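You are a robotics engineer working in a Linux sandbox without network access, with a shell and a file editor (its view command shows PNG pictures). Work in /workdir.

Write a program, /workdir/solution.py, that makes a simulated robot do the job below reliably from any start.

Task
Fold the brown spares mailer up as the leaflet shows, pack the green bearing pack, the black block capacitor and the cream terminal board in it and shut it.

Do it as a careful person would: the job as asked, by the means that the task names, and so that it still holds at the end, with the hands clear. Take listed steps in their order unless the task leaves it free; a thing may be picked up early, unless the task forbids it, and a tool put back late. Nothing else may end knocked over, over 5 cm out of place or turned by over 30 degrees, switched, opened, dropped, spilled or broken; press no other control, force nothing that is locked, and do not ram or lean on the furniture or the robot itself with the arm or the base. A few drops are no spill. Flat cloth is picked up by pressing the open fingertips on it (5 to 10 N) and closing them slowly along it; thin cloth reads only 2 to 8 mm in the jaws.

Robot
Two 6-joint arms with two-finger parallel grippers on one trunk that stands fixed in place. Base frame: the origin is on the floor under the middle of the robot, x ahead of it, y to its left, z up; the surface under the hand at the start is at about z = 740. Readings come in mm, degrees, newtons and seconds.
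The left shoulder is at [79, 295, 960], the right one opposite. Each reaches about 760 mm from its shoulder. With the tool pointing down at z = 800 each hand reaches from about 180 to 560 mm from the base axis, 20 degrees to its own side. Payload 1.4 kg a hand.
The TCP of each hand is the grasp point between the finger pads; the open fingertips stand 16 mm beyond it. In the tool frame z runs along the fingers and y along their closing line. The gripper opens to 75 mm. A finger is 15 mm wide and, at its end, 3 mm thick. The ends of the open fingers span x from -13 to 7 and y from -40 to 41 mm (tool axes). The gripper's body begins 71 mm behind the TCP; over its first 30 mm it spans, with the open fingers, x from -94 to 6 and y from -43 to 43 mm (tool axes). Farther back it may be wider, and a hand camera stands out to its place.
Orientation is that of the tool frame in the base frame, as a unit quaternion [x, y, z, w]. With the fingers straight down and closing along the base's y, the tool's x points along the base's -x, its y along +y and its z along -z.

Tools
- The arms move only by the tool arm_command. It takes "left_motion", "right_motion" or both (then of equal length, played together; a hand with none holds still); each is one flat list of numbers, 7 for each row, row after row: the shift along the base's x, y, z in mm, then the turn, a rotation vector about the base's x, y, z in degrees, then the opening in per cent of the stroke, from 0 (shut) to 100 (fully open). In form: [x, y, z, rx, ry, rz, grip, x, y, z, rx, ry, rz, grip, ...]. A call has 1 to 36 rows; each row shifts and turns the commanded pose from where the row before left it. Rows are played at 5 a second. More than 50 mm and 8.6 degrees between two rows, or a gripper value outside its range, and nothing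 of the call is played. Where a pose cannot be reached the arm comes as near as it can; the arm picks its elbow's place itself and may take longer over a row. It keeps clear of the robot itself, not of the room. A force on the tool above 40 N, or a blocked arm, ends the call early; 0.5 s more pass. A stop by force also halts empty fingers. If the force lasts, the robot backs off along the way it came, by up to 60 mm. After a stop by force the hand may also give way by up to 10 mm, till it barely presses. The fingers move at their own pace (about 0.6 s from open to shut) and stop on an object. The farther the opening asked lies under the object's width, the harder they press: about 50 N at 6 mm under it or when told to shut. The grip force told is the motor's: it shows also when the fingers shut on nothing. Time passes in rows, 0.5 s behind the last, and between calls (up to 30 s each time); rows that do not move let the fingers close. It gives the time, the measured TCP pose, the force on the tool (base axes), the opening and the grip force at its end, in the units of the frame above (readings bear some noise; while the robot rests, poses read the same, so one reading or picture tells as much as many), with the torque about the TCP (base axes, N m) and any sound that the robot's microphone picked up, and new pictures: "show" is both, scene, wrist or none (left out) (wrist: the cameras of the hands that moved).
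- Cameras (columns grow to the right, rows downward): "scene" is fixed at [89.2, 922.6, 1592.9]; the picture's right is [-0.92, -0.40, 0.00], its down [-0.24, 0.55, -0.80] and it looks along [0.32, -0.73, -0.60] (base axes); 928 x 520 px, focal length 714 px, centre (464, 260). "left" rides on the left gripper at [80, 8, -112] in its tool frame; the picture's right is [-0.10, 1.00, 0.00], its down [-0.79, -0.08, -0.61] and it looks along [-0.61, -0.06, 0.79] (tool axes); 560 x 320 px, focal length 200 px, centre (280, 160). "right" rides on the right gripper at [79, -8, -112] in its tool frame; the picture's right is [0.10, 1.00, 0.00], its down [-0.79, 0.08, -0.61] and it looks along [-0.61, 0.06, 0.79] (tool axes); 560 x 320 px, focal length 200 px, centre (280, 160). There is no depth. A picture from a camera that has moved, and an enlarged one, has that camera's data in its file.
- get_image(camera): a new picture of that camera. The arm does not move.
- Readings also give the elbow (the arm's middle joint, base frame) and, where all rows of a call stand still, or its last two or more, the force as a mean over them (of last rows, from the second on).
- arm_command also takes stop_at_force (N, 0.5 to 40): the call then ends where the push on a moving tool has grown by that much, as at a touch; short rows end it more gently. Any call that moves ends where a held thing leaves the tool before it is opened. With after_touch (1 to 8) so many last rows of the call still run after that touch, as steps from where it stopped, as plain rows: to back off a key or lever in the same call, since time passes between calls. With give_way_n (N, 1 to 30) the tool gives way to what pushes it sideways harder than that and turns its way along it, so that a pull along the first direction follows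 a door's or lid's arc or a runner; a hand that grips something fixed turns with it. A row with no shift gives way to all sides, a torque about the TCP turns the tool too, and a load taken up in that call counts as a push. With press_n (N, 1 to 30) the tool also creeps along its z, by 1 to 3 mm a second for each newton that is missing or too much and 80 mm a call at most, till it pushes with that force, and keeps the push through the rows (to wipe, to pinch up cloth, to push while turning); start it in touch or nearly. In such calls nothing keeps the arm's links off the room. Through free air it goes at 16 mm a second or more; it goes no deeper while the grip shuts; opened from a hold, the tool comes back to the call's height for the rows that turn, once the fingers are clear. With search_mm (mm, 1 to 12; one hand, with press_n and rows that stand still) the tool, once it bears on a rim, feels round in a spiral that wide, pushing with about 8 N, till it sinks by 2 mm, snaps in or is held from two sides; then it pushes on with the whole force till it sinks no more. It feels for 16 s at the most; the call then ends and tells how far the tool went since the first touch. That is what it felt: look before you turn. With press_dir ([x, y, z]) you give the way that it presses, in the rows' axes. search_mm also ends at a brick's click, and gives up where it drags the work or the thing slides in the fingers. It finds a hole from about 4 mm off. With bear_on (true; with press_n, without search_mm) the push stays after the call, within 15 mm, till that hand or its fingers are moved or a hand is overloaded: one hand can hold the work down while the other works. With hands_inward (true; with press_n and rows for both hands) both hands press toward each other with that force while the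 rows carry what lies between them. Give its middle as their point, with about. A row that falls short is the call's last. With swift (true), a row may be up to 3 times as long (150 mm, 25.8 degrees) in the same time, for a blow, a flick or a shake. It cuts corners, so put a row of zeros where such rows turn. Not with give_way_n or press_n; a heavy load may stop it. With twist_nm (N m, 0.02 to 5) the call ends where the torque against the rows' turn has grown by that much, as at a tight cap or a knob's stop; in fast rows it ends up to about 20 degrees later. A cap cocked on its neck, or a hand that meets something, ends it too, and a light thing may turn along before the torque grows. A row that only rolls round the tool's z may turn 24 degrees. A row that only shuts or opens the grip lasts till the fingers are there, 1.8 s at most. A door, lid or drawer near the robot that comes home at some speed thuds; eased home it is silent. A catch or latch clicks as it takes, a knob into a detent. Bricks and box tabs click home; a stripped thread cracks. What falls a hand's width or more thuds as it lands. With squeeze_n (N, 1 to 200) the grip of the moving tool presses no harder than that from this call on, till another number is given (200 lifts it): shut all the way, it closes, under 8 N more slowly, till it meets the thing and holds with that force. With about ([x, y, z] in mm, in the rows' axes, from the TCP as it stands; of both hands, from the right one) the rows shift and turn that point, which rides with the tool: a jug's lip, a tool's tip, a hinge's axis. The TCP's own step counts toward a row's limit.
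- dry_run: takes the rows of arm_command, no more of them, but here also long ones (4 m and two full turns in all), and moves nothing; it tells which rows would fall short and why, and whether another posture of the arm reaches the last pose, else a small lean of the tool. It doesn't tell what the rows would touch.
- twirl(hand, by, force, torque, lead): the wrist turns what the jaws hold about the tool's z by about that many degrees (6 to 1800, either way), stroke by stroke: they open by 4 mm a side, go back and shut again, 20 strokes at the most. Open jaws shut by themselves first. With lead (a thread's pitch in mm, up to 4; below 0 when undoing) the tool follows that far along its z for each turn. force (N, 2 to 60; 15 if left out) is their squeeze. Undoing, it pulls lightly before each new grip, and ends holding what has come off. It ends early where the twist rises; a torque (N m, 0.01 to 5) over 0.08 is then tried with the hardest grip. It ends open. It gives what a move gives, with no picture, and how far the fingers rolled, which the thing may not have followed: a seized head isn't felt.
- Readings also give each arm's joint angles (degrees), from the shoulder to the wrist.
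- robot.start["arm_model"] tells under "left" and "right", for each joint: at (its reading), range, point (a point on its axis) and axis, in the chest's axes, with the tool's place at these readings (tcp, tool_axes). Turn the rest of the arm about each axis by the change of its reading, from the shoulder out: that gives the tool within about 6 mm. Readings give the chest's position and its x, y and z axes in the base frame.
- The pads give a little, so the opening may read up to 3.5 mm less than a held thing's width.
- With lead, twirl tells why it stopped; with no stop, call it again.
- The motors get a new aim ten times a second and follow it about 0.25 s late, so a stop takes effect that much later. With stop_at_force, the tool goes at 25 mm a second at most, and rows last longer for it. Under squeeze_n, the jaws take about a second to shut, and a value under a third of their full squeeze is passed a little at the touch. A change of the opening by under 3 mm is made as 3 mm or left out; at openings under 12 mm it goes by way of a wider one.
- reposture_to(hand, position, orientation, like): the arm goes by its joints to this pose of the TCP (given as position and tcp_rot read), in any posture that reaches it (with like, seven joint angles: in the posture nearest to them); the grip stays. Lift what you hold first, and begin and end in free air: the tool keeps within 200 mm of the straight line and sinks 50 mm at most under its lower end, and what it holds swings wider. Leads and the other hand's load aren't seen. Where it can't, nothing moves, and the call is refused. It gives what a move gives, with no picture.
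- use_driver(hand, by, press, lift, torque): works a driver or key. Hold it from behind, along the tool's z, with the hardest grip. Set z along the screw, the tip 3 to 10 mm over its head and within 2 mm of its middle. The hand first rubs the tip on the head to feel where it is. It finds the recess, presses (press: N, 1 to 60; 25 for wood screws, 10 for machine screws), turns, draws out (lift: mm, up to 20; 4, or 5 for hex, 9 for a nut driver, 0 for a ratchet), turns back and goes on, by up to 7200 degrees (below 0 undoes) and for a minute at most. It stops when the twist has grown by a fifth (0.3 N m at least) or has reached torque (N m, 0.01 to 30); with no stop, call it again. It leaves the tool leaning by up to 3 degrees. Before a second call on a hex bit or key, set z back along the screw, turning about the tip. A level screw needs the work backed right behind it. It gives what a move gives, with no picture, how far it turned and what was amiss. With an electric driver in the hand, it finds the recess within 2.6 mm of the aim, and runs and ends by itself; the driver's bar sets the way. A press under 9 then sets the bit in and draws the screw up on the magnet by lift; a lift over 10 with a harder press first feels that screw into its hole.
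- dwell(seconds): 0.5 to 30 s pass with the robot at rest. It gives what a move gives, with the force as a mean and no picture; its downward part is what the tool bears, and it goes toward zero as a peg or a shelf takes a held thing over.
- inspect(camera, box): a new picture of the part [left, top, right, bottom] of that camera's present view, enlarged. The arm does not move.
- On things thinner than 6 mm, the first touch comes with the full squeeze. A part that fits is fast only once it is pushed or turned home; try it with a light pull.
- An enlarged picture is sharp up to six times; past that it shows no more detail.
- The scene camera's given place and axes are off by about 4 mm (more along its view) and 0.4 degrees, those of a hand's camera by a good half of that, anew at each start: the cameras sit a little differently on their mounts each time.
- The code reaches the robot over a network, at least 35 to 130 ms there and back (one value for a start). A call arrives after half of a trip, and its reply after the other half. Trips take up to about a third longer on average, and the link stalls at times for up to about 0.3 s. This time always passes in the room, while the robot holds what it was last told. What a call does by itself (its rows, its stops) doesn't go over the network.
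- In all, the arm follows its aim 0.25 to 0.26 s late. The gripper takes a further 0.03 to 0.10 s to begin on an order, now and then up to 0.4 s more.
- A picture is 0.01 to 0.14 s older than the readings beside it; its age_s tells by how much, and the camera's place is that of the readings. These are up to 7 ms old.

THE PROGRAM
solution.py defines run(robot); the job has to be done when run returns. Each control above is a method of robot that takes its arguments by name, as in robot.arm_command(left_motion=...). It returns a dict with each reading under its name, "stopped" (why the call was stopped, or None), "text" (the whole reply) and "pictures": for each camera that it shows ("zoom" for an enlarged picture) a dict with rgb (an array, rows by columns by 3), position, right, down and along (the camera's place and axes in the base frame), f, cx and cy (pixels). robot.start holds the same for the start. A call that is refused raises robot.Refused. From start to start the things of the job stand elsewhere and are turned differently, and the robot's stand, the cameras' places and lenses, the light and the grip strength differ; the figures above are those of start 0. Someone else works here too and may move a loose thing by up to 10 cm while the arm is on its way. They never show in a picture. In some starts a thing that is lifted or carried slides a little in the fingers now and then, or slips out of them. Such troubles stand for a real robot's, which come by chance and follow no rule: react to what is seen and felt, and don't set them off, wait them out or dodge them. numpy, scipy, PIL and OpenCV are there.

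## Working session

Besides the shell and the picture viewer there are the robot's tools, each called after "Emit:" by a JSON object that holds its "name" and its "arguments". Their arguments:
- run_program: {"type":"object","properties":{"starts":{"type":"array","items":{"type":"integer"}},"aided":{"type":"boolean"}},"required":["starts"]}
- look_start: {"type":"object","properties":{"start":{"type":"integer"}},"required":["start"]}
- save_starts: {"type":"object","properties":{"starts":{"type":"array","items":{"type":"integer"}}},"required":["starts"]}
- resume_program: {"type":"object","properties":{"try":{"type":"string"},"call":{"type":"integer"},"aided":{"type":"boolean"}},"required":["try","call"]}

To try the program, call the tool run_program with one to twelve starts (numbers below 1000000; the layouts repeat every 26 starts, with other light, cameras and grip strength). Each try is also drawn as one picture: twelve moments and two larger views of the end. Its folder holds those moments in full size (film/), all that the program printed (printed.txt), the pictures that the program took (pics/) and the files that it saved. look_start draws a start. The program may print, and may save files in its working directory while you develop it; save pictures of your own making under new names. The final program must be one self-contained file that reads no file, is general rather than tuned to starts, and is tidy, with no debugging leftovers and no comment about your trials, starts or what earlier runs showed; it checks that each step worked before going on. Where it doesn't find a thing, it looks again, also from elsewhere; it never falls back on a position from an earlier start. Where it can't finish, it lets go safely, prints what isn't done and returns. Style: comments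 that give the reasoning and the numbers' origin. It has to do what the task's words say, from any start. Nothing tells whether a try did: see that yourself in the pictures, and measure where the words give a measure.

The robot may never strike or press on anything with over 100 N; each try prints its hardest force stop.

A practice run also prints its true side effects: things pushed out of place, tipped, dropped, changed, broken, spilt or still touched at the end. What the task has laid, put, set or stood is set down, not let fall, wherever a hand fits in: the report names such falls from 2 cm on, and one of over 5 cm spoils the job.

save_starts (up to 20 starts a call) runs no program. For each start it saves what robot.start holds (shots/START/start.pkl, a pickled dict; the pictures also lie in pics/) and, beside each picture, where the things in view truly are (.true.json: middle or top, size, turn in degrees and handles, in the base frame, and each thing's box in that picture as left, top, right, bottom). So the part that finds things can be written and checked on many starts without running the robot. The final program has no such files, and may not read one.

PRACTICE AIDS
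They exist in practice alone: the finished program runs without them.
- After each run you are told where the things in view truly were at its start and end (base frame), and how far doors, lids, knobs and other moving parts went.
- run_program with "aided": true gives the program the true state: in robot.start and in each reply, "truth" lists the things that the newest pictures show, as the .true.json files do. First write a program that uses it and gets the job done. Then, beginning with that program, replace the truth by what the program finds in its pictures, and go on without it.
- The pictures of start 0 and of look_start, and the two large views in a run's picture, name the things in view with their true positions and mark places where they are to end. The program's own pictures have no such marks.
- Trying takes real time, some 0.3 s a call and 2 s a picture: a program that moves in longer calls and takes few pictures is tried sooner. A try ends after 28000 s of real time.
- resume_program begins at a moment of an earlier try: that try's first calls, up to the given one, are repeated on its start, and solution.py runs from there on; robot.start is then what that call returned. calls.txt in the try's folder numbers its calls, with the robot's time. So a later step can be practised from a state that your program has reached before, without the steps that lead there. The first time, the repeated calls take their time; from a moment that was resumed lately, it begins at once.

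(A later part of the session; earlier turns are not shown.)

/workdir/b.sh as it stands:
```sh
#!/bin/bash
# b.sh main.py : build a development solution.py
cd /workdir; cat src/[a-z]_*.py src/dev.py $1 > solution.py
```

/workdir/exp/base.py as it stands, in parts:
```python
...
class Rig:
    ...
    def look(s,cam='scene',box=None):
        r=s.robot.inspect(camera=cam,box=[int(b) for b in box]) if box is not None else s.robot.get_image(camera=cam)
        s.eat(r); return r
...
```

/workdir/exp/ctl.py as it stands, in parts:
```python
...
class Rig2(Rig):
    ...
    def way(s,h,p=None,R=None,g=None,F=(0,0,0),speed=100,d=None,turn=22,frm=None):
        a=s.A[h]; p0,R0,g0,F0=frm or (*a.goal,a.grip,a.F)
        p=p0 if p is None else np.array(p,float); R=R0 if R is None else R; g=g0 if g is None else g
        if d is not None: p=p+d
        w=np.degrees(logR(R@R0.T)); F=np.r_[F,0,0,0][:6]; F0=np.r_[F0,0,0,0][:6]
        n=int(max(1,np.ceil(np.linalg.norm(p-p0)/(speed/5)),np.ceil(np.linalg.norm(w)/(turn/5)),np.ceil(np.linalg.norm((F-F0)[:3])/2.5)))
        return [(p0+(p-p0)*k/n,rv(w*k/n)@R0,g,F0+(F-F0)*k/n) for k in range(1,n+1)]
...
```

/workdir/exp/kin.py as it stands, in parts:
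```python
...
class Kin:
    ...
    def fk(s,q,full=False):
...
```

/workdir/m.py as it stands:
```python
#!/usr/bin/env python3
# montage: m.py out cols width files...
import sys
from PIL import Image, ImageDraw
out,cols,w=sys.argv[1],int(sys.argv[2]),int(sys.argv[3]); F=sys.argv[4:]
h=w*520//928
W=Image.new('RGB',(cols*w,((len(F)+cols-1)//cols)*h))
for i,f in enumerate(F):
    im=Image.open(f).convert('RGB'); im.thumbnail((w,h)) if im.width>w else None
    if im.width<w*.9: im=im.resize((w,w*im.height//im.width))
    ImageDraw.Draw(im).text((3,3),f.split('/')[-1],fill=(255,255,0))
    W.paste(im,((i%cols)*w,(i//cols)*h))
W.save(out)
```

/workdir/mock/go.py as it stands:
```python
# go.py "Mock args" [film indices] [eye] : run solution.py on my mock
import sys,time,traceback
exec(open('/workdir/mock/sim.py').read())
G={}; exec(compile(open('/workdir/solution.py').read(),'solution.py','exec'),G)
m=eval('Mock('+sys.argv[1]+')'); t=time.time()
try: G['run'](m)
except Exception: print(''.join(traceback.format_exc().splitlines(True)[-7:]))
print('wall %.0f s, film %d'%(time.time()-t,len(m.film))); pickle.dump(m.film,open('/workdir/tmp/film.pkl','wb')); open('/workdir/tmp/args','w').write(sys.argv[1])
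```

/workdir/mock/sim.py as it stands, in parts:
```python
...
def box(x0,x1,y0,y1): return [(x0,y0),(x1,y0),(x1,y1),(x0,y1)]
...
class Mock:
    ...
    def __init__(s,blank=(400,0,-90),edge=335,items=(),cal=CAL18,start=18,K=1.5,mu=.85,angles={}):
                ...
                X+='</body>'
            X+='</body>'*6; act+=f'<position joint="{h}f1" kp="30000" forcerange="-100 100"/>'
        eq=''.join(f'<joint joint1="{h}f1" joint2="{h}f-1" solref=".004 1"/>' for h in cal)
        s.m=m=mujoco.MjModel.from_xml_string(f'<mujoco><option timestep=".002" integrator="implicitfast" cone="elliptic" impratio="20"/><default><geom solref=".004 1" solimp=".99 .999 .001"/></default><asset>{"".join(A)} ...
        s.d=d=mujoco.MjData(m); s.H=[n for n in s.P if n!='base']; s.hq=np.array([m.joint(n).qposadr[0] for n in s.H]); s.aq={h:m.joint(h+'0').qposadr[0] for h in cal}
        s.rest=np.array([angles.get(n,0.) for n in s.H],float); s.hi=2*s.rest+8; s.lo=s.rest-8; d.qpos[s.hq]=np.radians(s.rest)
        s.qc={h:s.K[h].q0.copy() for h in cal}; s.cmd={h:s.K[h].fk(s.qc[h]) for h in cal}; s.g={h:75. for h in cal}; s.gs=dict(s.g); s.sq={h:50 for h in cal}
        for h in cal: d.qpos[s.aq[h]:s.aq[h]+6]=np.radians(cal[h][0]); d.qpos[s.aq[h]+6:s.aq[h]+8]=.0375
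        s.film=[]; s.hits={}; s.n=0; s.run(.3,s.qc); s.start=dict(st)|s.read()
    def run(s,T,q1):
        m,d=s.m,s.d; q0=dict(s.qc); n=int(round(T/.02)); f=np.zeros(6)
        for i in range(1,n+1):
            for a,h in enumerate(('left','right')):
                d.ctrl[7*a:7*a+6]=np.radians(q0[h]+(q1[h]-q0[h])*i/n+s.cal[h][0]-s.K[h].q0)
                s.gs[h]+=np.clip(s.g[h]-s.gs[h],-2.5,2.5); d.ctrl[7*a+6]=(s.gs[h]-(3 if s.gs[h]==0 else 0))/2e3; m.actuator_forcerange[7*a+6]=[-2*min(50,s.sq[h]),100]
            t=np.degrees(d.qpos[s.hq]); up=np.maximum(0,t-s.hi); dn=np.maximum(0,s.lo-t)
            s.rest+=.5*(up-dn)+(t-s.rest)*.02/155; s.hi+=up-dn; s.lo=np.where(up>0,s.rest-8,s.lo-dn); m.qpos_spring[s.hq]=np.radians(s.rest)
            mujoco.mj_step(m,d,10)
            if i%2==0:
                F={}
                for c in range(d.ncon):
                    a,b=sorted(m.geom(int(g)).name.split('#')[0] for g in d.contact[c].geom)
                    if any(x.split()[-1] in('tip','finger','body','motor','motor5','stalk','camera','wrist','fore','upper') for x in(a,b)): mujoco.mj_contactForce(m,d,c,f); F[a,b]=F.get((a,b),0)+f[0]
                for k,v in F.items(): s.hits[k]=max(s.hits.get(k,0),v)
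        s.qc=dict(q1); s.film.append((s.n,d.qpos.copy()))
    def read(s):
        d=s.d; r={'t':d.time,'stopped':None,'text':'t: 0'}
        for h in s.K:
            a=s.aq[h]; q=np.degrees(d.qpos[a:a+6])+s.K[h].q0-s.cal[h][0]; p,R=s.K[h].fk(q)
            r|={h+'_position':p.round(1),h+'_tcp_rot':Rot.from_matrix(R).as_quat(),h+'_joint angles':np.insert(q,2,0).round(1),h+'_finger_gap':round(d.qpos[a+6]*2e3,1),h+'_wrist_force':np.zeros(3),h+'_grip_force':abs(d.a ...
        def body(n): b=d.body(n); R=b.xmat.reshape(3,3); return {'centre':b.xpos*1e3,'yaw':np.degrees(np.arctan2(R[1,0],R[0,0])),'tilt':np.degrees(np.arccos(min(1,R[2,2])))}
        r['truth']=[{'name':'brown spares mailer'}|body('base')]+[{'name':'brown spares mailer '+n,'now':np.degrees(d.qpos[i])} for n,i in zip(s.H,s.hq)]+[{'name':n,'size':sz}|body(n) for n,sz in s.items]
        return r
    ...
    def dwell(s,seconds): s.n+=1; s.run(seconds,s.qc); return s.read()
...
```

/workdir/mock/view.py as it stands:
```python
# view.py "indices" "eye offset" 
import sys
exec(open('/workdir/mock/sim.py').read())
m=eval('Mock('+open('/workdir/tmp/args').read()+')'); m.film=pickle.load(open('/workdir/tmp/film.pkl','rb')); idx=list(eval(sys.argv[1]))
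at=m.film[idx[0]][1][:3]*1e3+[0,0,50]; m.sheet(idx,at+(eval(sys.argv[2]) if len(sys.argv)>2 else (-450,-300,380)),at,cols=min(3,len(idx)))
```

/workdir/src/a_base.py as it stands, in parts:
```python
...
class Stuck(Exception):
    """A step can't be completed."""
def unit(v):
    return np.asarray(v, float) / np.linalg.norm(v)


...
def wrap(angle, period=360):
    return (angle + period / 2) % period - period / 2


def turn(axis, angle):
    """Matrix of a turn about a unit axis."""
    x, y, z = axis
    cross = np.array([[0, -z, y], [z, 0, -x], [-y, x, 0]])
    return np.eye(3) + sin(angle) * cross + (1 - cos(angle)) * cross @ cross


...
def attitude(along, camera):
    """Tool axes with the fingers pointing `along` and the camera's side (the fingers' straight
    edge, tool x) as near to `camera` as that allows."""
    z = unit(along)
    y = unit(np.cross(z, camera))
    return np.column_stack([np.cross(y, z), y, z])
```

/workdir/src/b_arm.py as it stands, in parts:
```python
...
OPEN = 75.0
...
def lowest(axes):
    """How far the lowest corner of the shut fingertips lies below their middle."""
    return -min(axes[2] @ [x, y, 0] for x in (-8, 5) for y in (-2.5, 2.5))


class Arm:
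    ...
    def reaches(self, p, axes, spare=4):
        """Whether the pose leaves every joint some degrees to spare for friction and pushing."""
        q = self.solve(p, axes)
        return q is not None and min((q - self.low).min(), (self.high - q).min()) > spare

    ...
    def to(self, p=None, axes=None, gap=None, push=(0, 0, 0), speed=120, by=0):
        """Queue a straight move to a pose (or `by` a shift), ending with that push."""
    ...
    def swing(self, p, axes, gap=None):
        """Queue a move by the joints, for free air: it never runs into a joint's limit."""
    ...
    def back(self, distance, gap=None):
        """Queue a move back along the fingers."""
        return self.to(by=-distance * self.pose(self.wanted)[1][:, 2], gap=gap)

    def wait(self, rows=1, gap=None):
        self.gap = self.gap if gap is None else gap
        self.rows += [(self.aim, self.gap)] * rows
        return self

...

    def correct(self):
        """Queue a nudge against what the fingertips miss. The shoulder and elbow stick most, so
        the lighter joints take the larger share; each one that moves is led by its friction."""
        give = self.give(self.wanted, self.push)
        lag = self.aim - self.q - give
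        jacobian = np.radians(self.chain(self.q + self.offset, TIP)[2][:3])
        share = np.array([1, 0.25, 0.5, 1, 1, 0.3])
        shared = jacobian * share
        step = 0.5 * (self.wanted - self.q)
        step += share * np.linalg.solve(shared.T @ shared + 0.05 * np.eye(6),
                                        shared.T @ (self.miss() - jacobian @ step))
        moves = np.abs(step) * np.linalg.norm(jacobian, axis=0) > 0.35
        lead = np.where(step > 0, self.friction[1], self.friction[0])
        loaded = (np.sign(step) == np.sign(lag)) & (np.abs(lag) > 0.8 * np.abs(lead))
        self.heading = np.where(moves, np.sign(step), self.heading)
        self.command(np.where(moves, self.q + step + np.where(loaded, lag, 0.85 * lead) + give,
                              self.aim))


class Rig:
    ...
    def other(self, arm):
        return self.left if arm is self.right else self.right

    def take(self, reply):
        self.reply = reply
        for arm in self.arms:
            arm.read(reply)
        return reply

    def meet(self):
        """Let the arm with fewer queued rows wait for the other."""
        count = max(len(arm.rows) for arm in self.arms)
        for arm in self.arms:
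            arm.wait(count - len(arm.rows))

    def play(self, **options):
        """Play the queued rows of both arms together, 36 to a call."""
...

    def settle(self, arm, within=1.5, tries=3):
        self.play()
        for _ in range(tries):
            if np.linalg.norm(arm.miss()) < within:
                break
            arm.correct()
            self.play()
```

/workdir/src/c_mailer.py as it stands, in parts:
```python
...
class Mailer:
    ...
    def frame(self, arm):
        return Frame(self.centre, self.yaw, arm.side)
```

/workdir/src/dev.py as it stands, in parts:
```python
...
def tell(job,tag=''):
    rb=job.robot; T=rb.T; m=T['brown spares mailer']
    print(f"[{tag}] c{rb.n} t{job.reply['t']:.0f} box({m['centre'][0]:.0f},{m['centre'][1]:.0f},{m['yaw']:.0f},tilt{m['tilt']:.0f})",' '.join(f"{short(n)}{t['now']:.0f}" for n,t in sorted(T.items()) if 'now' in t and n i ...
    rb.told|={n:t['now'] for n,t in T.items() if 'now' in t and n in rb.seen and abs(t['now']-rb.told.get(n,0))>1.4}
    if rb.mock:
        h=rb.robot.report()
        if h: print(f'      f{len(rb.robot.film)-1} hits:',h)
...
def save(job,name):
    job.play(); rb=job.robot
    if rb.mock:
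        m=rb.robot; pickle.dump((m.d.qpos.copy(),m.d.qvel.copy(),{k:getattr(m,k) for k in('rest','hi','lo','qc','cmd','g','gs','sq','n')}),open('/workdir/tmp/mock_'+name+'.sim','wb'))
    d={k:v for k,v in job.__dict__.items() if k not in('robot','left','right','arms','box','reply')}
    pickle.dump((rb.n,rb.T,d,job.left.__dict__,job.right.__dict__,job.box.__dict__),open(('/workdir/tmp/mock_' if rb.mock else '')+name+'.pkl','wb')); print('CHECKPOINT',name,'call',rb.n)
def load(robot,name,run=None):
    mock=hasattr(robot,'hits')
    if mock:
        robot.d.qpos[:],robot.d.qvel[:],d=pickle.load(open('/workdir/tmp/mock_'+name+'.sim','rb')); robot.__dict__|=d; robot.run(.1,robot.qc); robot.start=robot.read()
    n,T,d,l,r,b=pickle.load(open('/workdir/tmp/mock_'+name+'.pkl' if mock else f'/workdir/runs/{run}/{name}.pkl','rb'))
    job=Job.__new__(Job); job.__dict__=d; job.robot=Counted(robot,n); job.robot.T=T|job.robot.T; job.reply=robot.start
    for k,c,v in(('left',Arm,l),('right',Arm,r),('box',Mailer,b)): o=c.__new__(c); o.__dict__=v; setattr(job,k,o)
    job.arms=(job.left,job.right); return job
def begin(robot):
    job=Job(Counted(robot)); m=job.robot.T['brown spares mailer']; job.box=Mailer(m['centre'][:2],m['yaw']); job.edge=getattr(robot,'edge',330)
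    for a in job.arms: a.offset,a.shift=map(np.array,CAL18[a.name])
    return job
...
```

```bash
cd /workdir; mkdir -p t; cat > src/m_job.py <<'E'

# -------------------------------------------------------------------------------------- the job

# Places on the right half of the flat blank's rim that a fingertip can push, with the bearing of
# the inward normal there.
RIM = [(40, -114.3, 90), (75, -114.3, 90), (137.3, -80, 180), (165, -53.3, 90), (190, -52, 90),
       (209, 0, 180), (212, 30, 180), (212, -30, 180), (165, 53.3, 270), (190, 52, 270),
       (137.3, 80, 180), (125.8, 182, 180), (105, 207.7, 251), (72.3, 245, 180), (30, 276, 270)]
CENTROID = 47j      # of the die-cut's area; points in the plane are complex numbers here
GYRATION = 135.0    # the mean lever of the table's friction about it


def heading(angle):
    return np.exp(1j * np.radians(angle))


def pushes():
    """Contact, inward normal, pole and turn of each push tried. While the fingertip sticks to the
    rim, friction's ellipsoidal limit surface makes the blank turn about a pole fixed in it."""
    found = []
    for x, y, bearing in RIM + [(-x, y, 180 - bearing) for x, y, bearing in RIM]:
        for slant in (-20, 0, 20):
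            contact, force = complex(x, y), heading(bearing + slant)
            rate = (np.conj(contact - CENTROID) * force).imag / GYRATION ** 2
            pole = CENTROID + 1j * force / rate
            found += [(contact, heading(bearing), pole, np.sign(rate) * length / abs(contact - pole))
                      for length in (8, 16, 30, 50, 80, 120, 170)]
    contact, normal, pole, angle = np.array(found).T
    return contact, normal, pole, angle.real


class Job(Rig):
    def rest(self, arm, gap=None):
        """Queue the way to where this hand waits, high beside the mailer, its camera on it."""
        arm.swing(np.array([250, -arm.side * 215, TABLE + 200]),
                  attitude([0.1, arm.side * 0.1, -1], [-1, -arm.side * 0.9, 0]), gap)

    def lift(self, arm, height=90):
        """Queue the way straight up to this height over the table."""
        arm.to(by=Z * max(0, TABLE + height - arm.pose(arm.wanted)[0][2]), speed=200)

    # ---- bringing the blank in front of the robot

    def ranked_pushes(self, goal):
        """The pushes in the order of their worth, looking three pushes ahead."""
        contact, _, pole, angle = pushes()
        feet = np.array([complex(*arm.points[0][:2]) for arm in self.arms])
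        centre, yaw = np.array([complex(*self.box.centre)]), np.array([heading(self.box.yaw)])
        start = centre + yaw * CENTROID
        worth, first = np.full(len(pole), np.inf), np.arange(len(pole))[None]
        for depth in range(3):
            centre, yaw = centre[:, None], yaw[:, None]
            path = [centre + yaw * (pole + (contact - pole) * np.exp(1j * angle * part))
                    for part in (0, 0.5, 1)]
            centre, yaw = centre + yaw * pole * (1 - np.exp(1j * angle)), yaw * np.exp(1j * angle)
            middle = centre + yaw * CENTROID
            span = np.abs(np.array(path)[..., None] - feet)
            fine = ((np.real(path).min(0) > self.edge + 15)
                    & ((span.max(0) < 570) & (span.min(0) > 230)).any(-1)
                    & (middle.real > min(self.edge + 80, start.real))
                    & (middle.real < max(self.edge + 190, start.real))
                    & (np.abs(middle.imag) < max(70, np.abs(start.imag))))
            off = middle - goal - heading(-90) * CENTROID
            cost = np.sqrt(off.real ** 2 + 0.3 * off.imag ** 2 + (150 * np.angle(yaw * 1j)) ** 2)
            cost = np.where(fine, np.maximum(cost, 5) + 9 * depth, np.inf).ravel()
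            first = np.broadcast_to(first, fine.shape).ravel()
            np.minimum.at(worth, first, cost + 0.25 * (cost if depth == 0 else once[first]))
            once = cost if depth == 0 else once
            best = np.argsort(cost)[:150]
            centre, yaw, first = centre.ravel()[best], yaw.ravel()[best], first[best, None]
        return [i for i in np.argsort(worth) if np.isfinite(once[i])]

    def push_blank(self, goal):
        """One push at the rim, with the shut fingertips sliding on the table."""
        centre, yaw = complex(*self.box.centre), heading(self.box.yaw)
        for index in self.ranked_pushes(goal)[:40]:
            contact, normal, pole, angle = (column[index] for column in pushes())
            track = [contact - 18 * normal] + [pole + (contact - 4 * normal - pole) * np.exp(1j * a)
                                               for a in np.linspace(0, angle, 5)]
            track = [np.array([p.real, p.imag, TABLE]) for p in centre + yaw * np.array(track)]
            for lean in (5, 15, 25, 35):
                for arm in sorted(self.arms, key=lambda a: np.linalg.norm(a.points[0] - track[3])):
                    out = unit((track[3] - arm.points[0]) * [1, 1, 0])
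                    axes = attitude(out * sin(lean) - Z * cos(lean), -out)
                    if all(arm.reaches(p, axes) for p in track[::2] + [track[-1] + 60 * Z]):
                        return self.slide_tip(arm, [p + lowest(axes) * Z for p in track], axes)
        raise Stuck("no hand reaches a rim of the blank to push it into place")

    def slide_tip(self, arm, track, axes):
        self.rest(self.other(arm))
        if arm.pose(arm.wanted)[0][2] > TABLE + 150:
            self.meet()
        arm.swing(track[0] + 60 * Z, axes, gap=0).to(track[0] + 8 * Z)
        self.settle(arm, 3)
        arm.to(track[0], push=-3 * Z, speed=40)
        for a, b in zip(track, track[1:]):
            arm.to(b, push=-3 * Z + 2 * unit(b - a), speed=70)
        arm.wait(2).to(by=3 * Z - 3 * unit(track[-1] - track[-2]))
        self.lift(arm)
        self.play()

    def place_blank(self):
        """Turn the front wall toward the robot and let it overhang the table's edge."""
        goal = complex(self.edge + 68, 0)
        for _ in range(25):
            off = complex(*self.box.centre) - goal
            if abs(off.real) < 8 and abs(off.imag) < 22 and abs(wrap(self.box.yaw + 90)) < 5:
                return
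            self.push_blank(goal)
            self.look()
        raise Stuck("the blank could not be pushed into place")

    # ---- folding

    def prise(self, arm, crease, y, width):
        """Start a flap that lies flat on the table, so that a fingertip fits under it.

        The open jaws straddle it: one fingertip bears on the card behind the crease, the other
        stands on the table at the flap's rim. They close gently, and a quick roll about the first
        carries the rim up by friction. At 34 degrees the crease keeps some 15.
        """
        f = self.box.frame(arm)
        behind = OPEN - width - 3.5

        def pose(roll, gap, lean):
            across, down = f.way(cos(roll), 0, sin(roll)), f.way(sin(roll), 0, -cos(roll))
            axes = attitude(down * cos(lean) + f.way(0, sin(lean), 0), f.way(0, -1, 0))
            return f.at(crease - behind, y, CARD + 5 * sin(lean)) + across * gap / 2, axes

        def bearing(roll, gap):
            """20 N down, borne by the inner fingertip."""
            return np.r_[-20 * Z, np.cross(f.way(cos(roll), 0, sin(roll)) * gap / 2, 20 * Z)]

        lean = next((lean for lean in range(0, 31, 5)
                     if arm.reaches(*pose(34, 65, lean)) and arm.reaches(*pose(-3, OPEN, lean))), 30)
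        print('lean', lean)
        p, axes = pose(-3, OPEN, lean)
        arm.swing(p + 50 * Z, axes, OPEN).to(p + 8 * Z, speed=80)
        self.settle(arm)
        arm.to(p, push=bearing(-3, 0.4 * OPEN), speed=20)
        self.play()
        arm.to(gap=61, push=bearing(-3, 0.7 * OPEN)).wait(3)
        self.play(squeeze_n=13)
        for roll in np.linspace(0, 34, 7)[1:]:
            gap = np.sqrt(width ** 2 - (behind * sin(roll)) ** 2) + behind * cos(roll)
            arm.to(*pose(roll, gap, lean), gap=45, push=bearing(roll, gap))
        arm.wait(1)
        self.tell('rolled')
        arm.wait(2, OPEN).to(push=(0, 0, 0)).back(45)
        self.play(squeeze_n=200)

    def press(self, arm, p, axes, force=14):
        """Queue the shut fingertips down on the card at p, to hold it."""
        p = p + lowest(axes) * Z
        arm.swing(p + 75 * Z, axes, 0).to(p + 6 * Z).to(p, speed=30).to(push=-force * Z)

    def back_wall(self):
        arm, holder = self.right, self.left
        f = self.box.frame(arm)

        def finger(bearing, rise=35):
            return f.aim((-cos(rise) * cos(bearing), cos(rise) * sin(bearing), -sin(rise)), (0, -1, 0))

        def arc(angle, x=72, radius=42, off=9):
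            return f.at(x, WALL + radius * cos(angle) + off * sin(angle),
                        1.5 + radius * sin(angle) - off * cos(angle))

        axes = finger(35)
        low = lowest(axes)
        arm.swing(f.at(165, 96, 60), axes, 0).to(f.at(152, 96, 8))
        self.press(holder, f.at(-15, -12, CARD), f.aim((0.15, 1, -1), (-1, 0, 0)))
        self.settle(arm, 2)
        arm.to(f.at(146, 96, low), push=-2 * Z, speed=30).to(f.at(91, 96, low), push=-2 * Z, speed=60)
        self.tell('under')
        arm.to(f.at(80, 95, 14), speed=30, push=f.way(-2, 0, 3))
        self.tell('lifted')
        arm.to(f.at(72, 94, 18), speed=30, push=f.way(-2, 0, 3))
        self.tell('in')
        for angle in range(50, 156, 15):
            arm.to(arc(angle), finger(35 - angle / 6), push=4 * f.way(0, -sin(angle), cos(angle)))
            if angle in (95, 125): self.tell(angle)
        self.tell('flat')
        self.take(self.robot.dwell(seconds=15))
        for angle in range(140, 70, -15):
            arm.to(arc(angle))
        arm.back(90)
        self.lift(arm, 150)
        holder.wait(8).to(push=(0, 0, 0)).back(60)
        self.tell('off')

E
cat > t/a.py <<'E'
def run(robot):
    job=begin(robot); job.place_blank(); save(job,'placed')
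E
./b.sh t/a.py; OMP_NUM_THREADS=1 timeout 500 python3 mock/go.py "blank=(469,-72,-87),edge=330"; OMP_NUM_THREADS=1 timeout 500 python3 mock/go.py "blank=(495,103,153),edge=330" | grep -v hits
```

```text
[] c2 t9 box(435,40,-93,tilt0) 
      f42 hits: Rback ear/Rtip 13, Rtip/table 20
[] c4 t18 box(412,-32,-89,tilt0) 
      f83 hits: Lback ear/Ltip 16, Ltip/table 21
[] c6 t26 box(406,-8,-90,tilt0) 
      f118 hits: Rback ear/Rtip 11, Rtip/table 20
CHECKPOINT placed call 6
wall 14 s, film 119
[] c2 t10 box(452,-2,179,tilt0) 
[] c4 t18 box(464,-2,-171,tilt0) 
[] c6 t26 box(482,18,-153,tilt0) 
[] c8 t36 box(400,-28,-124,tilt0) 
[] c10 t45 box(402,-25,-122,tilt0) 
[] c12 t52 box(403,-22,-120,tilt0) 
[] c14 t59 box(404,-19,-118,tilt0) 
[] c16 t66 box(406,-17,-117,tilt0) 
[] c18 t73 box(406,-13,-115,tilt0) 
[] c20 t80 box(406,-9,-113,tilt0) 
[] c22 t87 box(408,-6,-111,tilt0) 
[] c24 t93 box(408,-2,-109,tilt0) 
[] c26 t99 box(408,1,-108,tilt0) 
[] c28 t105 box(410,6,-105,tilt0) 
           ~~~~~~~~~~~~~~^^^^^^^^^^^^^^^^^^^^^^^^^^^^^^^^^^^^^^^^^^^^^^^^^^
  File "solution.py", line 462, in slide_tip
    arm.swing(track[0] + 60 * Z, axes, gap=0).to(track[0] + 8 * Z)
    ~~~~~~~~~^^^^^^^^^^^^^^^^^^^^^^^^^^^^^^^^
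  File "solution.py", line 205, in swing
    raise OutOfReach(f"the {self.name} hand can't reach {np.round(p)}")
OutOfReach: the left hand can't reach [527. 171. 800.]

wall 59 s, film 483
```

```bash
cd /workdir; python3 - <<'E'
import re
s=open('src/m_job.py').read()
s=s.replace("""        worth, first = np.full(len(pole), np.inf), np.arange(len(pole))[None]
        for depth in range(3):""","""        first, total = np.arange(len(pole))[None], 0
        for weight in (1, 1.5, 2):""")
a=s.index("            cost = np.where(fine, np.maximum(cost, 5)"); b=s.index("    def push_blank")
s=s[:a]+"""            total = np.where(fine, total + weight * np.maximum(cost, 4), np.inf).ravel()
            best = np.argsort(total)[:3000 if weight == 2 else 250]
            first, total = np.broadcast_to(first, fine.shape).ravel()[best, None], total[best, None]
            centre, yaw = centre.ravel()[best], yaw.ravel()[best]
        return list(dict.fromkeys(first[np.isfinite(total)]))

"""+s[b:]
s=s.replace("for p in track[::2] + [track[-1] + 60 * Z]):\n","""for p in (track[0] + 60 * Z, track[0], track[3],
                                                         track[5], track[5] + 90 * Z)):
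                        print('   push',arm.name,contact,lean,'-> %.0f %.0f %.0f'%((q:=centre+yaw*pole*(1-np.exp(1j*angle))).real,q.imag,self.box.yaw+np.degrees(angle)))
""")
open('src/m_job.py','w').write(s)
E
./b.sh t/a.py; OMP_NUM_THREADS=1 timeout 500 python3 mock/go.py "blank=(495,103,153),edge=330" | grep -v hits
cat > t/a.py <<'E'
def run(robot):
    job=begin(robot); job.prise(job.right,EAR,80,EAR_END-EAR); job.tell('prised'); save(job,'prised'); job.back_wall()
E
./b.sh t/a.py; OMP_NUM_THREADS=1 timeout 500 python3 mock/go.py "blank=(398,0,-90),edge=330"
```

```text
   push left (40-114.3j) 5 -> 417 20 183
[] c2 t10 box(433,21,178,tilt0) 
   push right (72.3+245j) 5 -> 457 27 210
[] c4 t19 box(447,24,-173,tilt0) 
   push right (72.3+245j) 15 -> 470 34 -140
[] c6 t27 box(467,39,-154,tilt0) 
   push left (-137.3-80j) 15 -> 388 -32 -122
[] c8 t37 box(384,-29,-125,tilt0) 
   push right (125.8+182j) 15 -> 400 18 -93
[] c10 t47 box(385,-26,-123,tilt0) 
   push right (125.8+182j) 25 -> 400 22 -91
[] c12 t55 box(395,-1,-109,tilt0) 
   push right (125.8+182j) 15 -> 400 22 -94
[] c14 t61 box(396,1,-108,tilt0) 
   push right (125.8+182j) 15 -> 400 24 -93
[] c16 t67 box(396,3,-107,tilt0) 
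   push right (125.8+182j) 25 -> 400 26 -91
[] c18 t73 box(399,8,-104,tilt0) 
   push right (125.8+182j) 15 -> 406 16 -94
[] c20 t78 box(400,9,-103,tilt0) 
   push right (125.8+182j) 15 -> 402 23 -93
[] c22 t83 box(401,11,-101,tilt0) 
   push left (-212-30j) 5 -> 391 -14 -92
[] c24 t91 box(396,-7,-97,tilt0) 
   push right (125.8+182j) 15 -> 397 1 -91
[] c26 t98 box(397,-5,-95,tilt0) 
CHECKPOINT placed call 26
wall 55 s, film 452
lean 15
[rolled] c5 t9 box(398,5,-90,tilt0) RBE36
      f34 hits: back wall/Rtip 54, Rback ear/Rtip 40, Rtip/table 21
    ~~~~~~~~~~~~~~~~~~~~~~~~~~~~~~~~~~~~~~~~~^^^^
  File "solution.py", line 216, in back
    return self.to(by=-distance * self.pose(self.wanted)[1][:, 2], gap=gap)
           ~~~~~~~^^^^^^^^^^^^^^^^^^^^^^^^^^^^^^^^^^^^^^^^^^^^^^^^^^^^^^^^^
  File "solution.py", line 197, in to
    raise OutOfReach(f"the {self.name} hand can't reach {np.round(p)}")
OutOfReach: the right hand can't reach [466. -69. 799.]

wall 4 s, film 35
```

```bash
cd /workdir; python3 - <<'E'
s=open('mock/sim.py').read()
s=s.replace("""        s.qc=dict(q1); s.film""","""        if s.trace:
            h=s.trace; a=s.aq[h]; p,R=s.K[h].fk(np.degrees(d.qpos[a:a+6])+s.K[h].q0); b=d.body('base'); B=b.xmat.reshape(3,3)
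            print('    f%d'%len(s.film),B.T@(p+R[:,2]*16+s.cal[h][1]-b.xpos*1e3)+[0,0,1.5],' '.join(f'{a}/{b} {v:.0f}' for (a,b),v in F.items()).replace('right ','R').replace('left ','L'))
        s.qc=dict(q1); s.film""").replace("s.film=[]; s.hits","s.trace=None; s.film=[]; s.hits")
open('mock/sim.py','w').write(s)
E
cat > t/a.py <<'E'
def run(robot):
    job=begin(robot); robot.trace='right'; job.push_blank(complex(398,0))
E
./b.sh t/a.py; OMP_NUM_THREADS=1 timeout 500 python3 mock/go.py "blank=(384,-29,-125),edge=330" | tail -22
cat > t/a.py <<'E'
def run(robot):
    job=begin(robot); robot.trace='right'; job.prise(job.right,EAR,80,EAR_END-EAR)
E
./b.sh t/a.py; OMP_NUM_THREADS=1 timeout 500 python3 mock/go.py "blank=(398,0,-90),edge=330" | grep -v '^ *[~F]' | tail -32 | head -26
```

```text
    f24 [128.3 182.6   2.6] Rlid wing/Rtip 16
    f25 [126.5 183.2   3. ] Rlid wing/Rtip 13
    f26 [124.  184.1   3.5] Rlid wing/Rtip 0
    f27 [109.5 189.8   3.9] 
    f28 [ 92.7 196.4   3.7] Rlid wing/Rtip 4
    f29 [ 80.6 201.    4.2] Rlid wing/Rtip 11
    f30 [ 66.9 205.4   4.2] 
    f31 [ 53.5 208.9   4.2] lid/Rtip 22
    f32 [ 40.7 211.6   4.4] 
    f33 [ 28.1 213.9   4.4] 
    f34 [ 16.3 215.2   4.4] 
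    f35 [  4.4 215.8   4.5] 
    f36 [ -7.8 216.    4.5] 
    f37 [-20.2 216.    4.5] 
    f38 [-23.  215.7   4.5] lid/Rtip 3
    f39 [-23.  215.7   4.4] lid/Rtip 3
    f40 [-22.7 215.4   4.6] 
    f41 [-21.5 215.1  19.5] 
    f42 [-23.2 216.4  51. ] 
    f43 [-24.6 217.6  81.6] 
    f44 [-20.3 214.2  92.2] 
wall 5 s, film 45
    f10 [103.2  80.2  18.8] 
    f11 [102.9  80.9  12. ] 
    f12 [103.   80.6  11.3] 
    f13 [103.2  80.2  10.5] 
    f14 [105.6  76.8   5.3] 
    f15 [106.7  75.    2.8] Rtip/table 5 back wall/Rtip 5
    f16 [106.7  75.    2.8] Rtip/table 7 back wall/Rtip 6
    f17 [106.7  75.    2.8] Rtip/table 9 back wall/Rtip 7
    f18 [106.7  75.    2.8] Rtip/table 12 back wall/Rtip 8
    f19 [106.7  75.    2.8] Rtip/table 14 back wall/Rtip 9
    f20 [106.7  75.    2.8] Rtip/table 14 back wall/Rtip 11
    f21 [106.1  75.1   2.8] Rtip/table 20 back wall/Rtip 17
    f22 [105.5  75.2   2.8] Rtip/table 14 back wall/Rtip 16
    f23 [104.8  75.2   2.8] Rtip/table 14 back wall/Rtip 16 Rback ear/Rtip 5
    f24 [104.9  75.2   2.8] Rtip/table 6 back wall/Rtip 19 Rback ear/Rtip 9
    f25 [105.   75.2   2.8] Rtip/table 4 back wall/Rtip 20 Rback ear/Rtip 10
    f26 [105.   75.2   3.7] back wall/Rtip 20 Rback ear/Rtip 13
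    f27 [104.7  75.2   6.4] back wall/Rtip 19 Rback ear/Rtip 14
    f28 [104.1  75.2   9.6] back wall/Rtip 17 Rback ear/Rtip 15
    f29 [104.2  75.2  12.5] back wall/Rtip 14 Rback ear/Rtip 14
    f30 [107.9  75.   14.2] back wall/Rtip 19 Rback ear/Rtip 19
    f31 [108.4  75.   16.2] Rback ear/Rtip 34
    f32 [106.9  75.   18.5] Rback ear/Rtip 33
    f33 [106.1  75.   19.5] Rback ear/Rtip 34
    f34 [106.   75.   19.7] Rback ear/Rtip 34
[rolled] c5 t9 box(398,5,-90,tilt0) RBE36
```

```bash
cd /workdir; python3 - <<'E'
s=open('mock/sim.py').read()
s=s.replace("+s.cal[h][0]-s.K[h].q0)\n","+s.cal[h][0]-s.K[h].q0+[0,.25,-.05,.15,0,0])\n")
open('mock/sim.py','w').write(s)
s=open('src/m_job.py').read()
s=s.replace("""        arm.to(track[0], push=-3 * Z, speed=40)
        for a, b in zip(track, track[1:]):
            arm.to(b, push=-3 * Z + 2 * unit(b - a), speed=70)
        arm.wait(2).to(by=3 * Z - 3 * unit(track[-1] - track[-2]))""","""        arm.to(track[0], speed=40).to(push=-6 * Z)
        for a, b in zip(track, track[1:]):
            arm.to(b, push=-6 * Z + 5 * unit(b - a), speed=70)
        arm.wait(1).to(push=-4 * Z).to(by=3 * Z - 3 * unit(track[-1] - track[-2]))""")
s=s.replace("arm.to(p, push=bearing(-3, 0.4 * OPEN), speed=20)","arm.to(p, speed=30).to(push=-4 * Z).to(push=bearing(-3, 0.4 * OPEN))")
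s=s.replace("arm.wait(2, OPEN).to(push=(0, 0, 0)).back(45)","arm.wait(2, OPEN).to().to(by=f.way(5, 0, 15)).to(p + 60 * Z, axes)")
open('src/m_job.py','w').write(s)
s=open('src/b_arm.py').read()
s=s.replace("""    def settle(self, arm, within=1.5, tries=3):
        self.play()
""","""    def settle(self, arm, within=1.5, tries=3):
        \"\"\"Play the rows and bring this hand, which is in free air, to where it is wanted.\"\"\"
        self.play()
        arm.learn_friction()
""")
s=s.replace("""    def correct(self):""","""    def learn_friction(self):
        \"\"\"At the end of a move in free air a joint's lag is its friction.\"\"\"
        for joint in np.flatnonzero(self.heading):
            way = self.heading[joint]
            lag = way * np.clip(way * (self.aim[joint] - self.q[joint]), 0.1, 2.8)
            self.friction[int(way > 0), joint] += 0.3 * (lag - self.friction[int(way > 0), joint])

    def correct(self):""")
open('src/b_arm.py','w').write(s)
E
cat > t/a.py <<'E'
def run(robot):
    job=begin(robot); job.place_blank(); save(job,'placed')
E
./b.sh t/a.py; OMP_NUM_THREADS=1 timeout 500 python3 mock/go.py "blank=(495,103,153),edge=330" | grep -v hits
cat > t/a.py <<'E'
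def run(robot):
    job=begin(robot); job.prise(job.right,EAR,80,EAR_END-EAR); job.tell('prised'); save(job,'prised'); job.back_wall()
E
./b.sh t/a.py; OMP_NUM_THREADS=1 timeout 500 python3 mock/go.py "blank=(398,0,-90),edge=330"
```

```text
   push left (40-114.3j) 5 -> 417 20 183
[] c2 t11 box(430,24,178,tilt0) 
   push right (72.3+245j) 5 -> 455 30 211
[] c4 t21 box(468,35,-151,tilt0) 
   push left (-137.3-80j) 15 -> 392 -13 -117
[] c6 t32 box(393,-12,-123,tilt0) 
   push right (125.8+182j) 25 -> 407 35 -90
[] c8 t42 box(403,30,-101,tilt0) 
   push left (-212-30j) 5 -> 393 6 -92
[] c10 t50 box(397,11,-95,tilt0) 
   push left (-212-30j) 5 -> 392 -4 -90
[] c12 t56 box(394,0,-93,tilt0) 
CHECKPOINT placed call 12
wall 30 s, film 261
lean 15
[rolled] c4 t8 box(398,7,-90,tilt0) RBE8
      f35 hits: back wall/Rtip 58, Rback ear/Rtip 40, Rtip/table 20
[prised] c5 t12 box(398,7,-90,tilt0) 
      f51 hits: back wall/Rtip 23
CHECKPOINT prised call 5
[under] c7 t19 box(398,7,-90,tilt0) RBE34
      f84 hits: base/Ltip 14, Rback ear/Rfinger 4, Rback ear/Rtip 5, Rtip/table 41
[lifted] c8 t20 box(398,7,-90,tilt0) BW5 lid-3 RBE70
      f88 hits: base/Ltip 14, Rback ear/Rfinger 3, Rback ear/Rtip 5, Rtip/table 17
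[in] c9 t21 box(398,8,-90,tilt0) RBE84
      f91 hits: base/Ltip 14, Rback ear/Rtip 10
[95] c10 t23 box(396,9,-90,tilt0) BW20 RBE89
      f97 hits: base/Ltip 43, Rback ear/Rtip 8
[125] c11 t24 box(396,10,-90,tilt0) BW13 RBE42
      f100 hits: base/Ltip 46, Rback ear/Rtip 2
[flat] c12 t24 box(396,10,-90,tilt0) 
      f103 hits: base/Ltip 14
[off] c14 t43 box(396,10,-90,tilt0) 
      f120 hits: base/Ltip 15
wall 34 s, film 121
```

```bash
cd /workdir; cat > tmp/rect2.py <<'E'
import pickle,numpy as np,cv2,sys
I=[]
for n in range(26):
    st=pickle.load(open(f'/workdir/shots/{n}/start.pkl','rb')); c=st['pictures']['scene']
    y,x=np.meshgrid(np.arange(650,-650,-5.),np.arange(900,100,-5.)); d=np.dstack([x,y,x*0+740])-c['position']; z=d@c['along']
    im=cv2.remap(c['rgb'][...,::-1].copy(),(c['cx']+c['f']*(d@c['right'])/z).astype('f4'),(c['cy']+c['f']*(d@c['down'])/z).astype('f4'),1)
    for xx in (250,300,350): im[(900-xx)//5,::6]=(0,255,255)
    cv2.putText(im,str(n),(2,12),0,.45,(0,0,255)); I.append(im)
I+=[I[0]*0]*4
cv2.imwrite('/workdir/tmp/m.png',np.vstack([np.hstack(I[i:i+5]) for i in range(0,30,5)]))
E
python3 tmp/rect2.py; ./m.py tmp/m2.png 2 640 shots/20/pics/000_scene.png shots/9/pics/000_scene.png shots/20/pics/000_left.png shots/18/pics/000_right.png
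```

```text
(no output)
```

View /workdir/tmp/m.png

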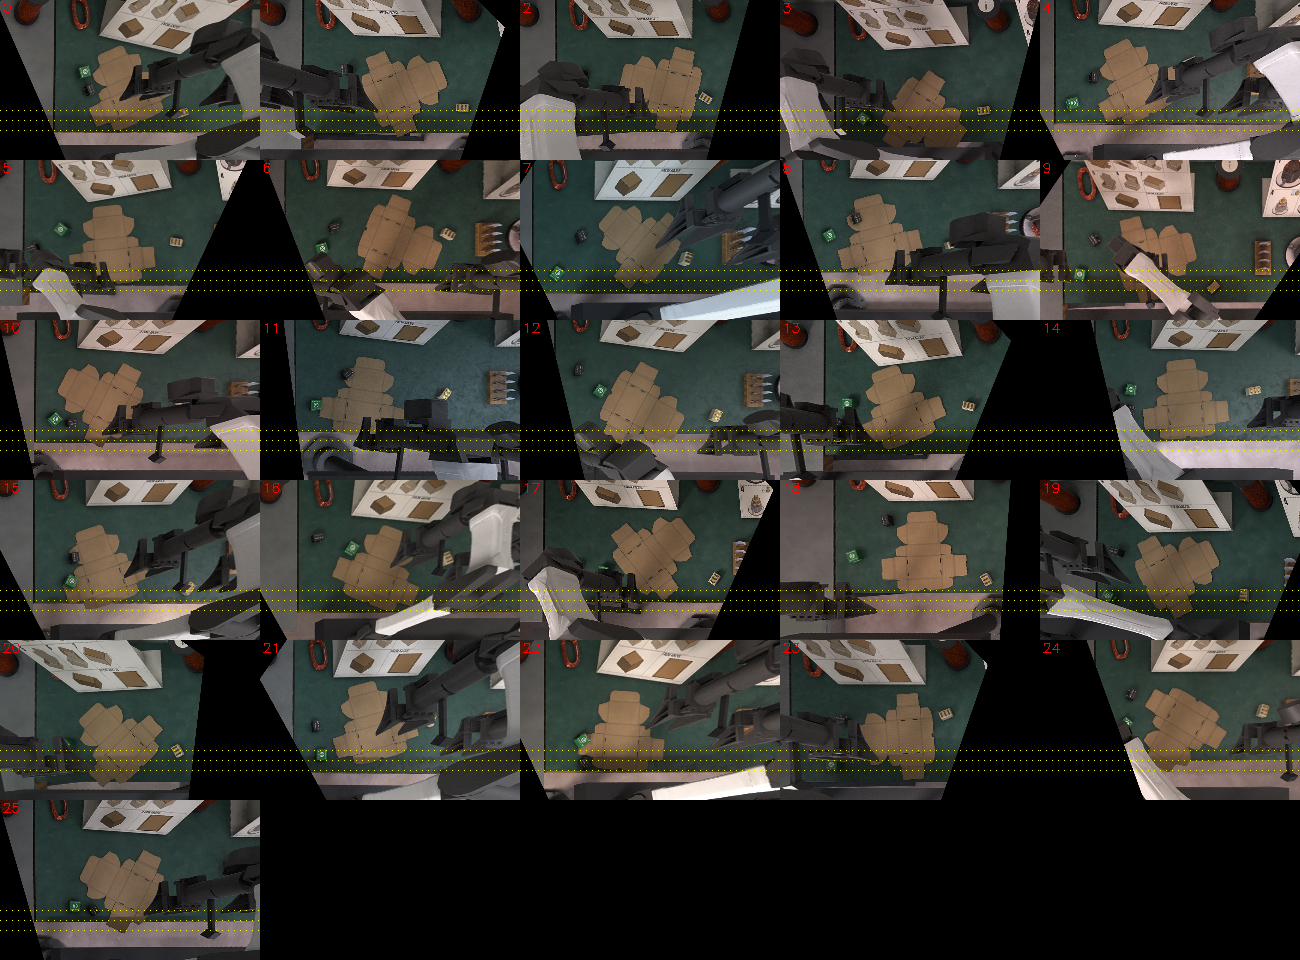

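View /workdir/tmp/m2.png

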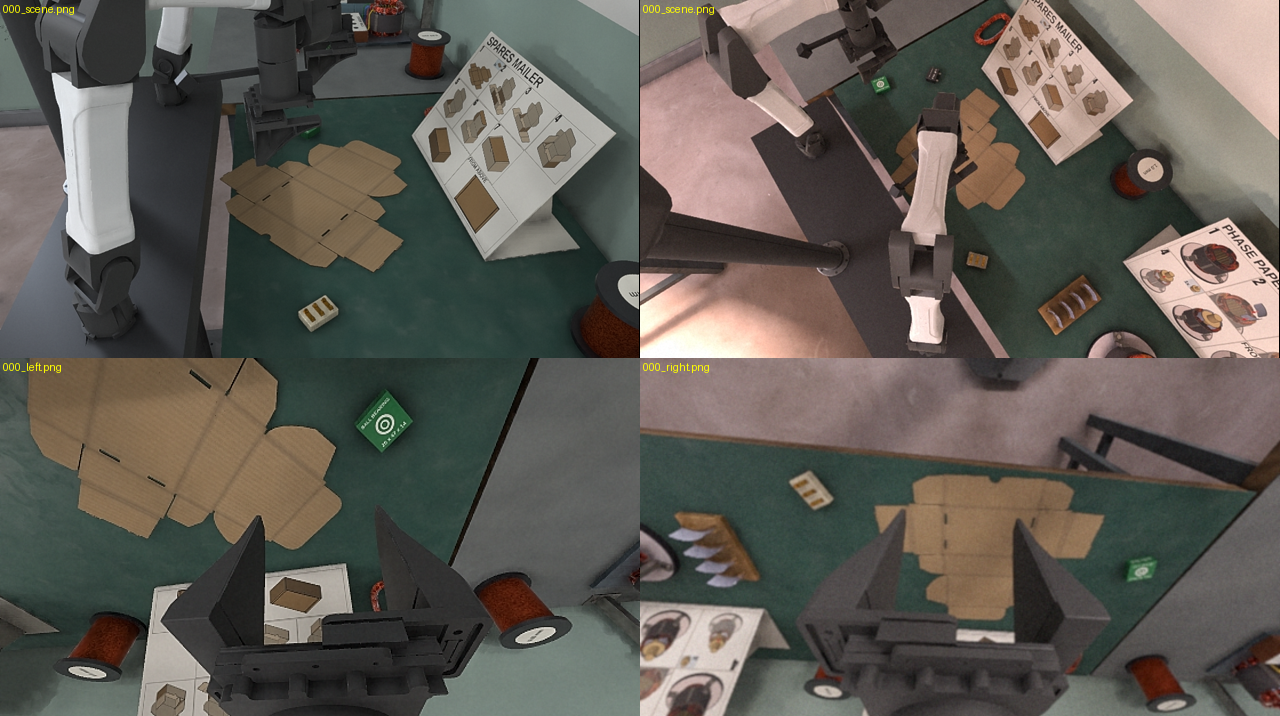

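```bash
cd /workdir
python3 - <<'E'
s=open('src/m_job.py').read()
a=s.index("    def back_wall")
s=s[:a]+'''    def hold_base(self, holder, end):
        """Hold the base down while the wall at this end (+1 back, -1 front) is folded."""
        f = self.box.frame(holder)
        if end > 0:
            self.press(holder, f.at(25, -5, CARD), f.aim((-0.15, 1, -1), (1, 0, 0)))
        else:
            self.press(holder, f.at(25, 10, CARD), f.aim((-0.7, 0.25, -1), (0, -1, 0)))

    def start_wall(self, arm, end):
        """Take the prised ear by its faces and lift the wall with it."""
        f = self.box.frame(arm)
        fold, slant, gap = 40, 10 if end > 0 else 35, 30
        out, normal = np.array([cos(fold), 0, sin(fold)]), np.array([-sin(fold), 0, cos(fold)])
        along = -cos(slant) * out - sin(slant) * end * Y
        crease = np.array([0, end * WALL, CARD / 2])
        grasp = np.array([EAR, end * 82, CARD / 2]) + 20 * out
        axes = f.aim(along, -Y)
        lower = f.way(*normal) * gap / 2 + Z * lowest(axes)
        entry = f.at(150, end * 90, 0) + lower
        arm.swing(entry + 50 * Z, axes, gap).to(entry + 8 * Z)
        self.settle(arm, 2)
        arm.to(entry + Z, speed=40).to(f.at(126, end * 86, 1) + lower, speed=60)
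        arm.to(f.at(*grasp + normal * (gap - CARD) / 2), speed=60).to(f.at(*grasp), gap=0).wait(2)
        self.tell('pinched')
        print(arm.opening)
        for angle in range(10, 71, 10):
            swung = turn(end * X, angle)
            arm.to(f.at(*crease + swung @ (grasp - crease)), f.aim(swung @ along, swung @ -Y),
                   push=3 * f.way(*swung @ Z))
        self.tell('lifted')
        for angle in (50, 35):
            swung = turn(end * X, angle)
            arm.to(f.at(*crease + swung @ (grasp - crease)), f.aim(swung @ along, swung @ -Y))
        arm.wait(1, 20).back(60)
        self.tell('let go')

    def crease_wall(self, arm, end, top=155, hold=15):
        f = self.box.frame(arm)

        def finger(bearing, rise=35):
            return f.aim((-cos(rise) * cos(bearing), cos(rise) * sin(bearing), -sin(rise)), -Y)

        def arc(angle, x=70, radius=42, off=8):
            return f.at(x, end * (WALL + radius * cos(angle) + off * sin(angle)),
                        CARD / 2 + radius * sin(angle) - off * cos(angle))

        first = 35 if end > 0 else 20
        arm.to(f.at(160, end * 102, 30), finger(first), 0).to(f.at(135, end * 102, 9))
        self.settle(arm, 2.5)
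        arm.to(f.at(72, end * 102, 8), speed=80)
        self.tell('under')
        for angle in np.linspace(40, top, 9):
            arm.to(arc(angle), finger(first + (10 - first) * angle / 150),
                   push=angle / 35 * f.way(0, -end * sin(angle), cos(angle)))
        self.tell('flat')
        self.take(self.robot.dwell(seconds=hold))
        for angle in np.linspace(top, 70, 5)[1:]:
            arm.to(arc(angle))
        arm.back(110)
        self.lift(arm, 150)
        self.tell('off')

    def wall(self, end):
        arm, holder = self.right, self.left
        self.prise(arm, EAR, 80 if end > 0 else -74, EAR_END - EAR)
        self.look('prised')
        self.hold_base(holder, end)
        self.start_wall(arm, end)
        self.crease_wall(arm, end)
        holder.to().back(70)
        self.rest(holder)
        self.look('done')

'''
s=s.replace("goal = complex(self.edge + 68, 0)","goal = complex(max(390, self.edge + 88), 0)")
s=s.replace('''"""Turn the front wall toward the robot and let it overhang the table's edge."""''','''"""Turn the front wall toward the robot, where both hands reach all of the mailer."""''')
open('src/m_job.py','w').write(s)
E
cat > t/a.py <<'E'
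def run(robot):
    job=begin(robot); job.wall(1); save(job,'back'); job.wall(-1); save(job,'walls')
E
./b.sh t/a.py; OMP_NUM_THREADS=1 timeout 500 python3 mock/go.py "blank=(418,0,-90),edge=330"
```

```text
lean 20
[rolled] c4 t9 box(417,7,-90,tilt0) RBE36
      f36 hits: back wall/Rtip 52, Rback ear/Rtip 35, Rtip/table 20
[prised] c5 t12 box(417,7,-90,tilt0) RBE13
      f53 hits: Rback ear/Rtip 22
[pinched] c7 t20 box(417,7,-91,tilt0) RBE40
      f89 hits: base/Ltip 19, Rback ear/Rfinger 46, Rback ear/Rtip 58
2.7
[lifted] c8 t23 box(417,6,-91,tilt2) BW64 LFE2 LOW2
      f104 hits: base/Ltip 20, Rback ear/Rfinger 57, Rback ear/Rtip 58, Rcamera/table 44
[let go] c9 t26 box(418,7,-91,tilt0) BW24 LFE-0 LOW0 lid-3 RBE21
      f116 hits: base/Ltip 18, Rback ear/Rfinger 46, Rback ear/Rtip 58, Rcamera/table 28
[under] c11 t29 box(418,7,-90,tilt0) BW17 RBE64
      f129 hits: base/Ltip 38, Rback ear/Rfinger 30, Rback ear/Rtip 8
[flat] c12 t32 box(418,8,-90,tilt0) BW94 lid-5 RBE30 RLW-7
      f139 hits: back wall/Rtip 2, base/Ltip 29, Rback ear/Rfinger 2, Rback ear/Rtip 10, Rbody/Rlid wing 3
[off] c14 t50 box(417,7,-90,tilt0) BW46 lid-0 RLW-4
      f153 hits: back wall/Rtip 3, base/Ltip 21, Rback ear/Rtip 6, Rbody/Rlid wing 5
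[done] c15 t54 box(417,7,-90,tilt0) 
      f171 hits: base/Ltip 14
CHECKPOINT back call 15
lean 0
[rolled] c19 t62 box(419,10,-91,tilt0) RFE10
      f208 hits: front wall/Rtip 56, Rfront ear/Rtip 34, Rtip/table 22
[prised] c20 t66 box(419,10,-91,tilt0) 
      f224 hits: front wall/Rtip 23
[pinched] c22 t72 box(419,10,-91,tilt0) RFE40
      f253 hits: base/Ltip 17, Rfinger/Rfront ear 45, Rfront ear/Rtip 56
2.7
[lifted] c23 t75 box(419,10,-91,tilt0) FW70
      f268 hits: base/Ltip 15, Rfinger/Rfront ear 44, Rfront ear/Rtip 57
[let go] c24 t78 box(419,11,-91,tilt0) FW31 RFE17
      f280 hits: base/Ltip 15, Rfinger/Rfront ear 50, Rfront ear/Rtip 59
[under] c26 t81 box(419,11,-91,tilt0) RFE55
      f292 hits: base/Ltip 20, Rfinger/Rfront ear 5, Rfront ear/Rtip 1
[flat] c27 t83 box(422,11,-90,tilt1) FW99 RFE38 ROW-5 RWT4
      f302 hits: base/Ltip 34, Rfinger/Rfront ear 25, Rfront ear/Rtip 15
[off] c29 t101 box(423,11,-89,tilt0) FW51 RFE27 ROW0 RWT-0
      f316 hits: base/Ltip 37, Rfinger/Rfront ear 23, Rfront ear/Rtip 13
[done] c30 t105 box(423,11,-89,tilt0) 
      f332 hits: base/Ltip 15
CHECKPOINT walls call 30
wall 91 s, film 333
```

```bash
cd /workdir; OMP_NUM_THREADS=1 timeout 200 python3 mock/view.py "[104,124,129,133,136,139]" "(250,-430,300)"
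```

```text
(no output)
```

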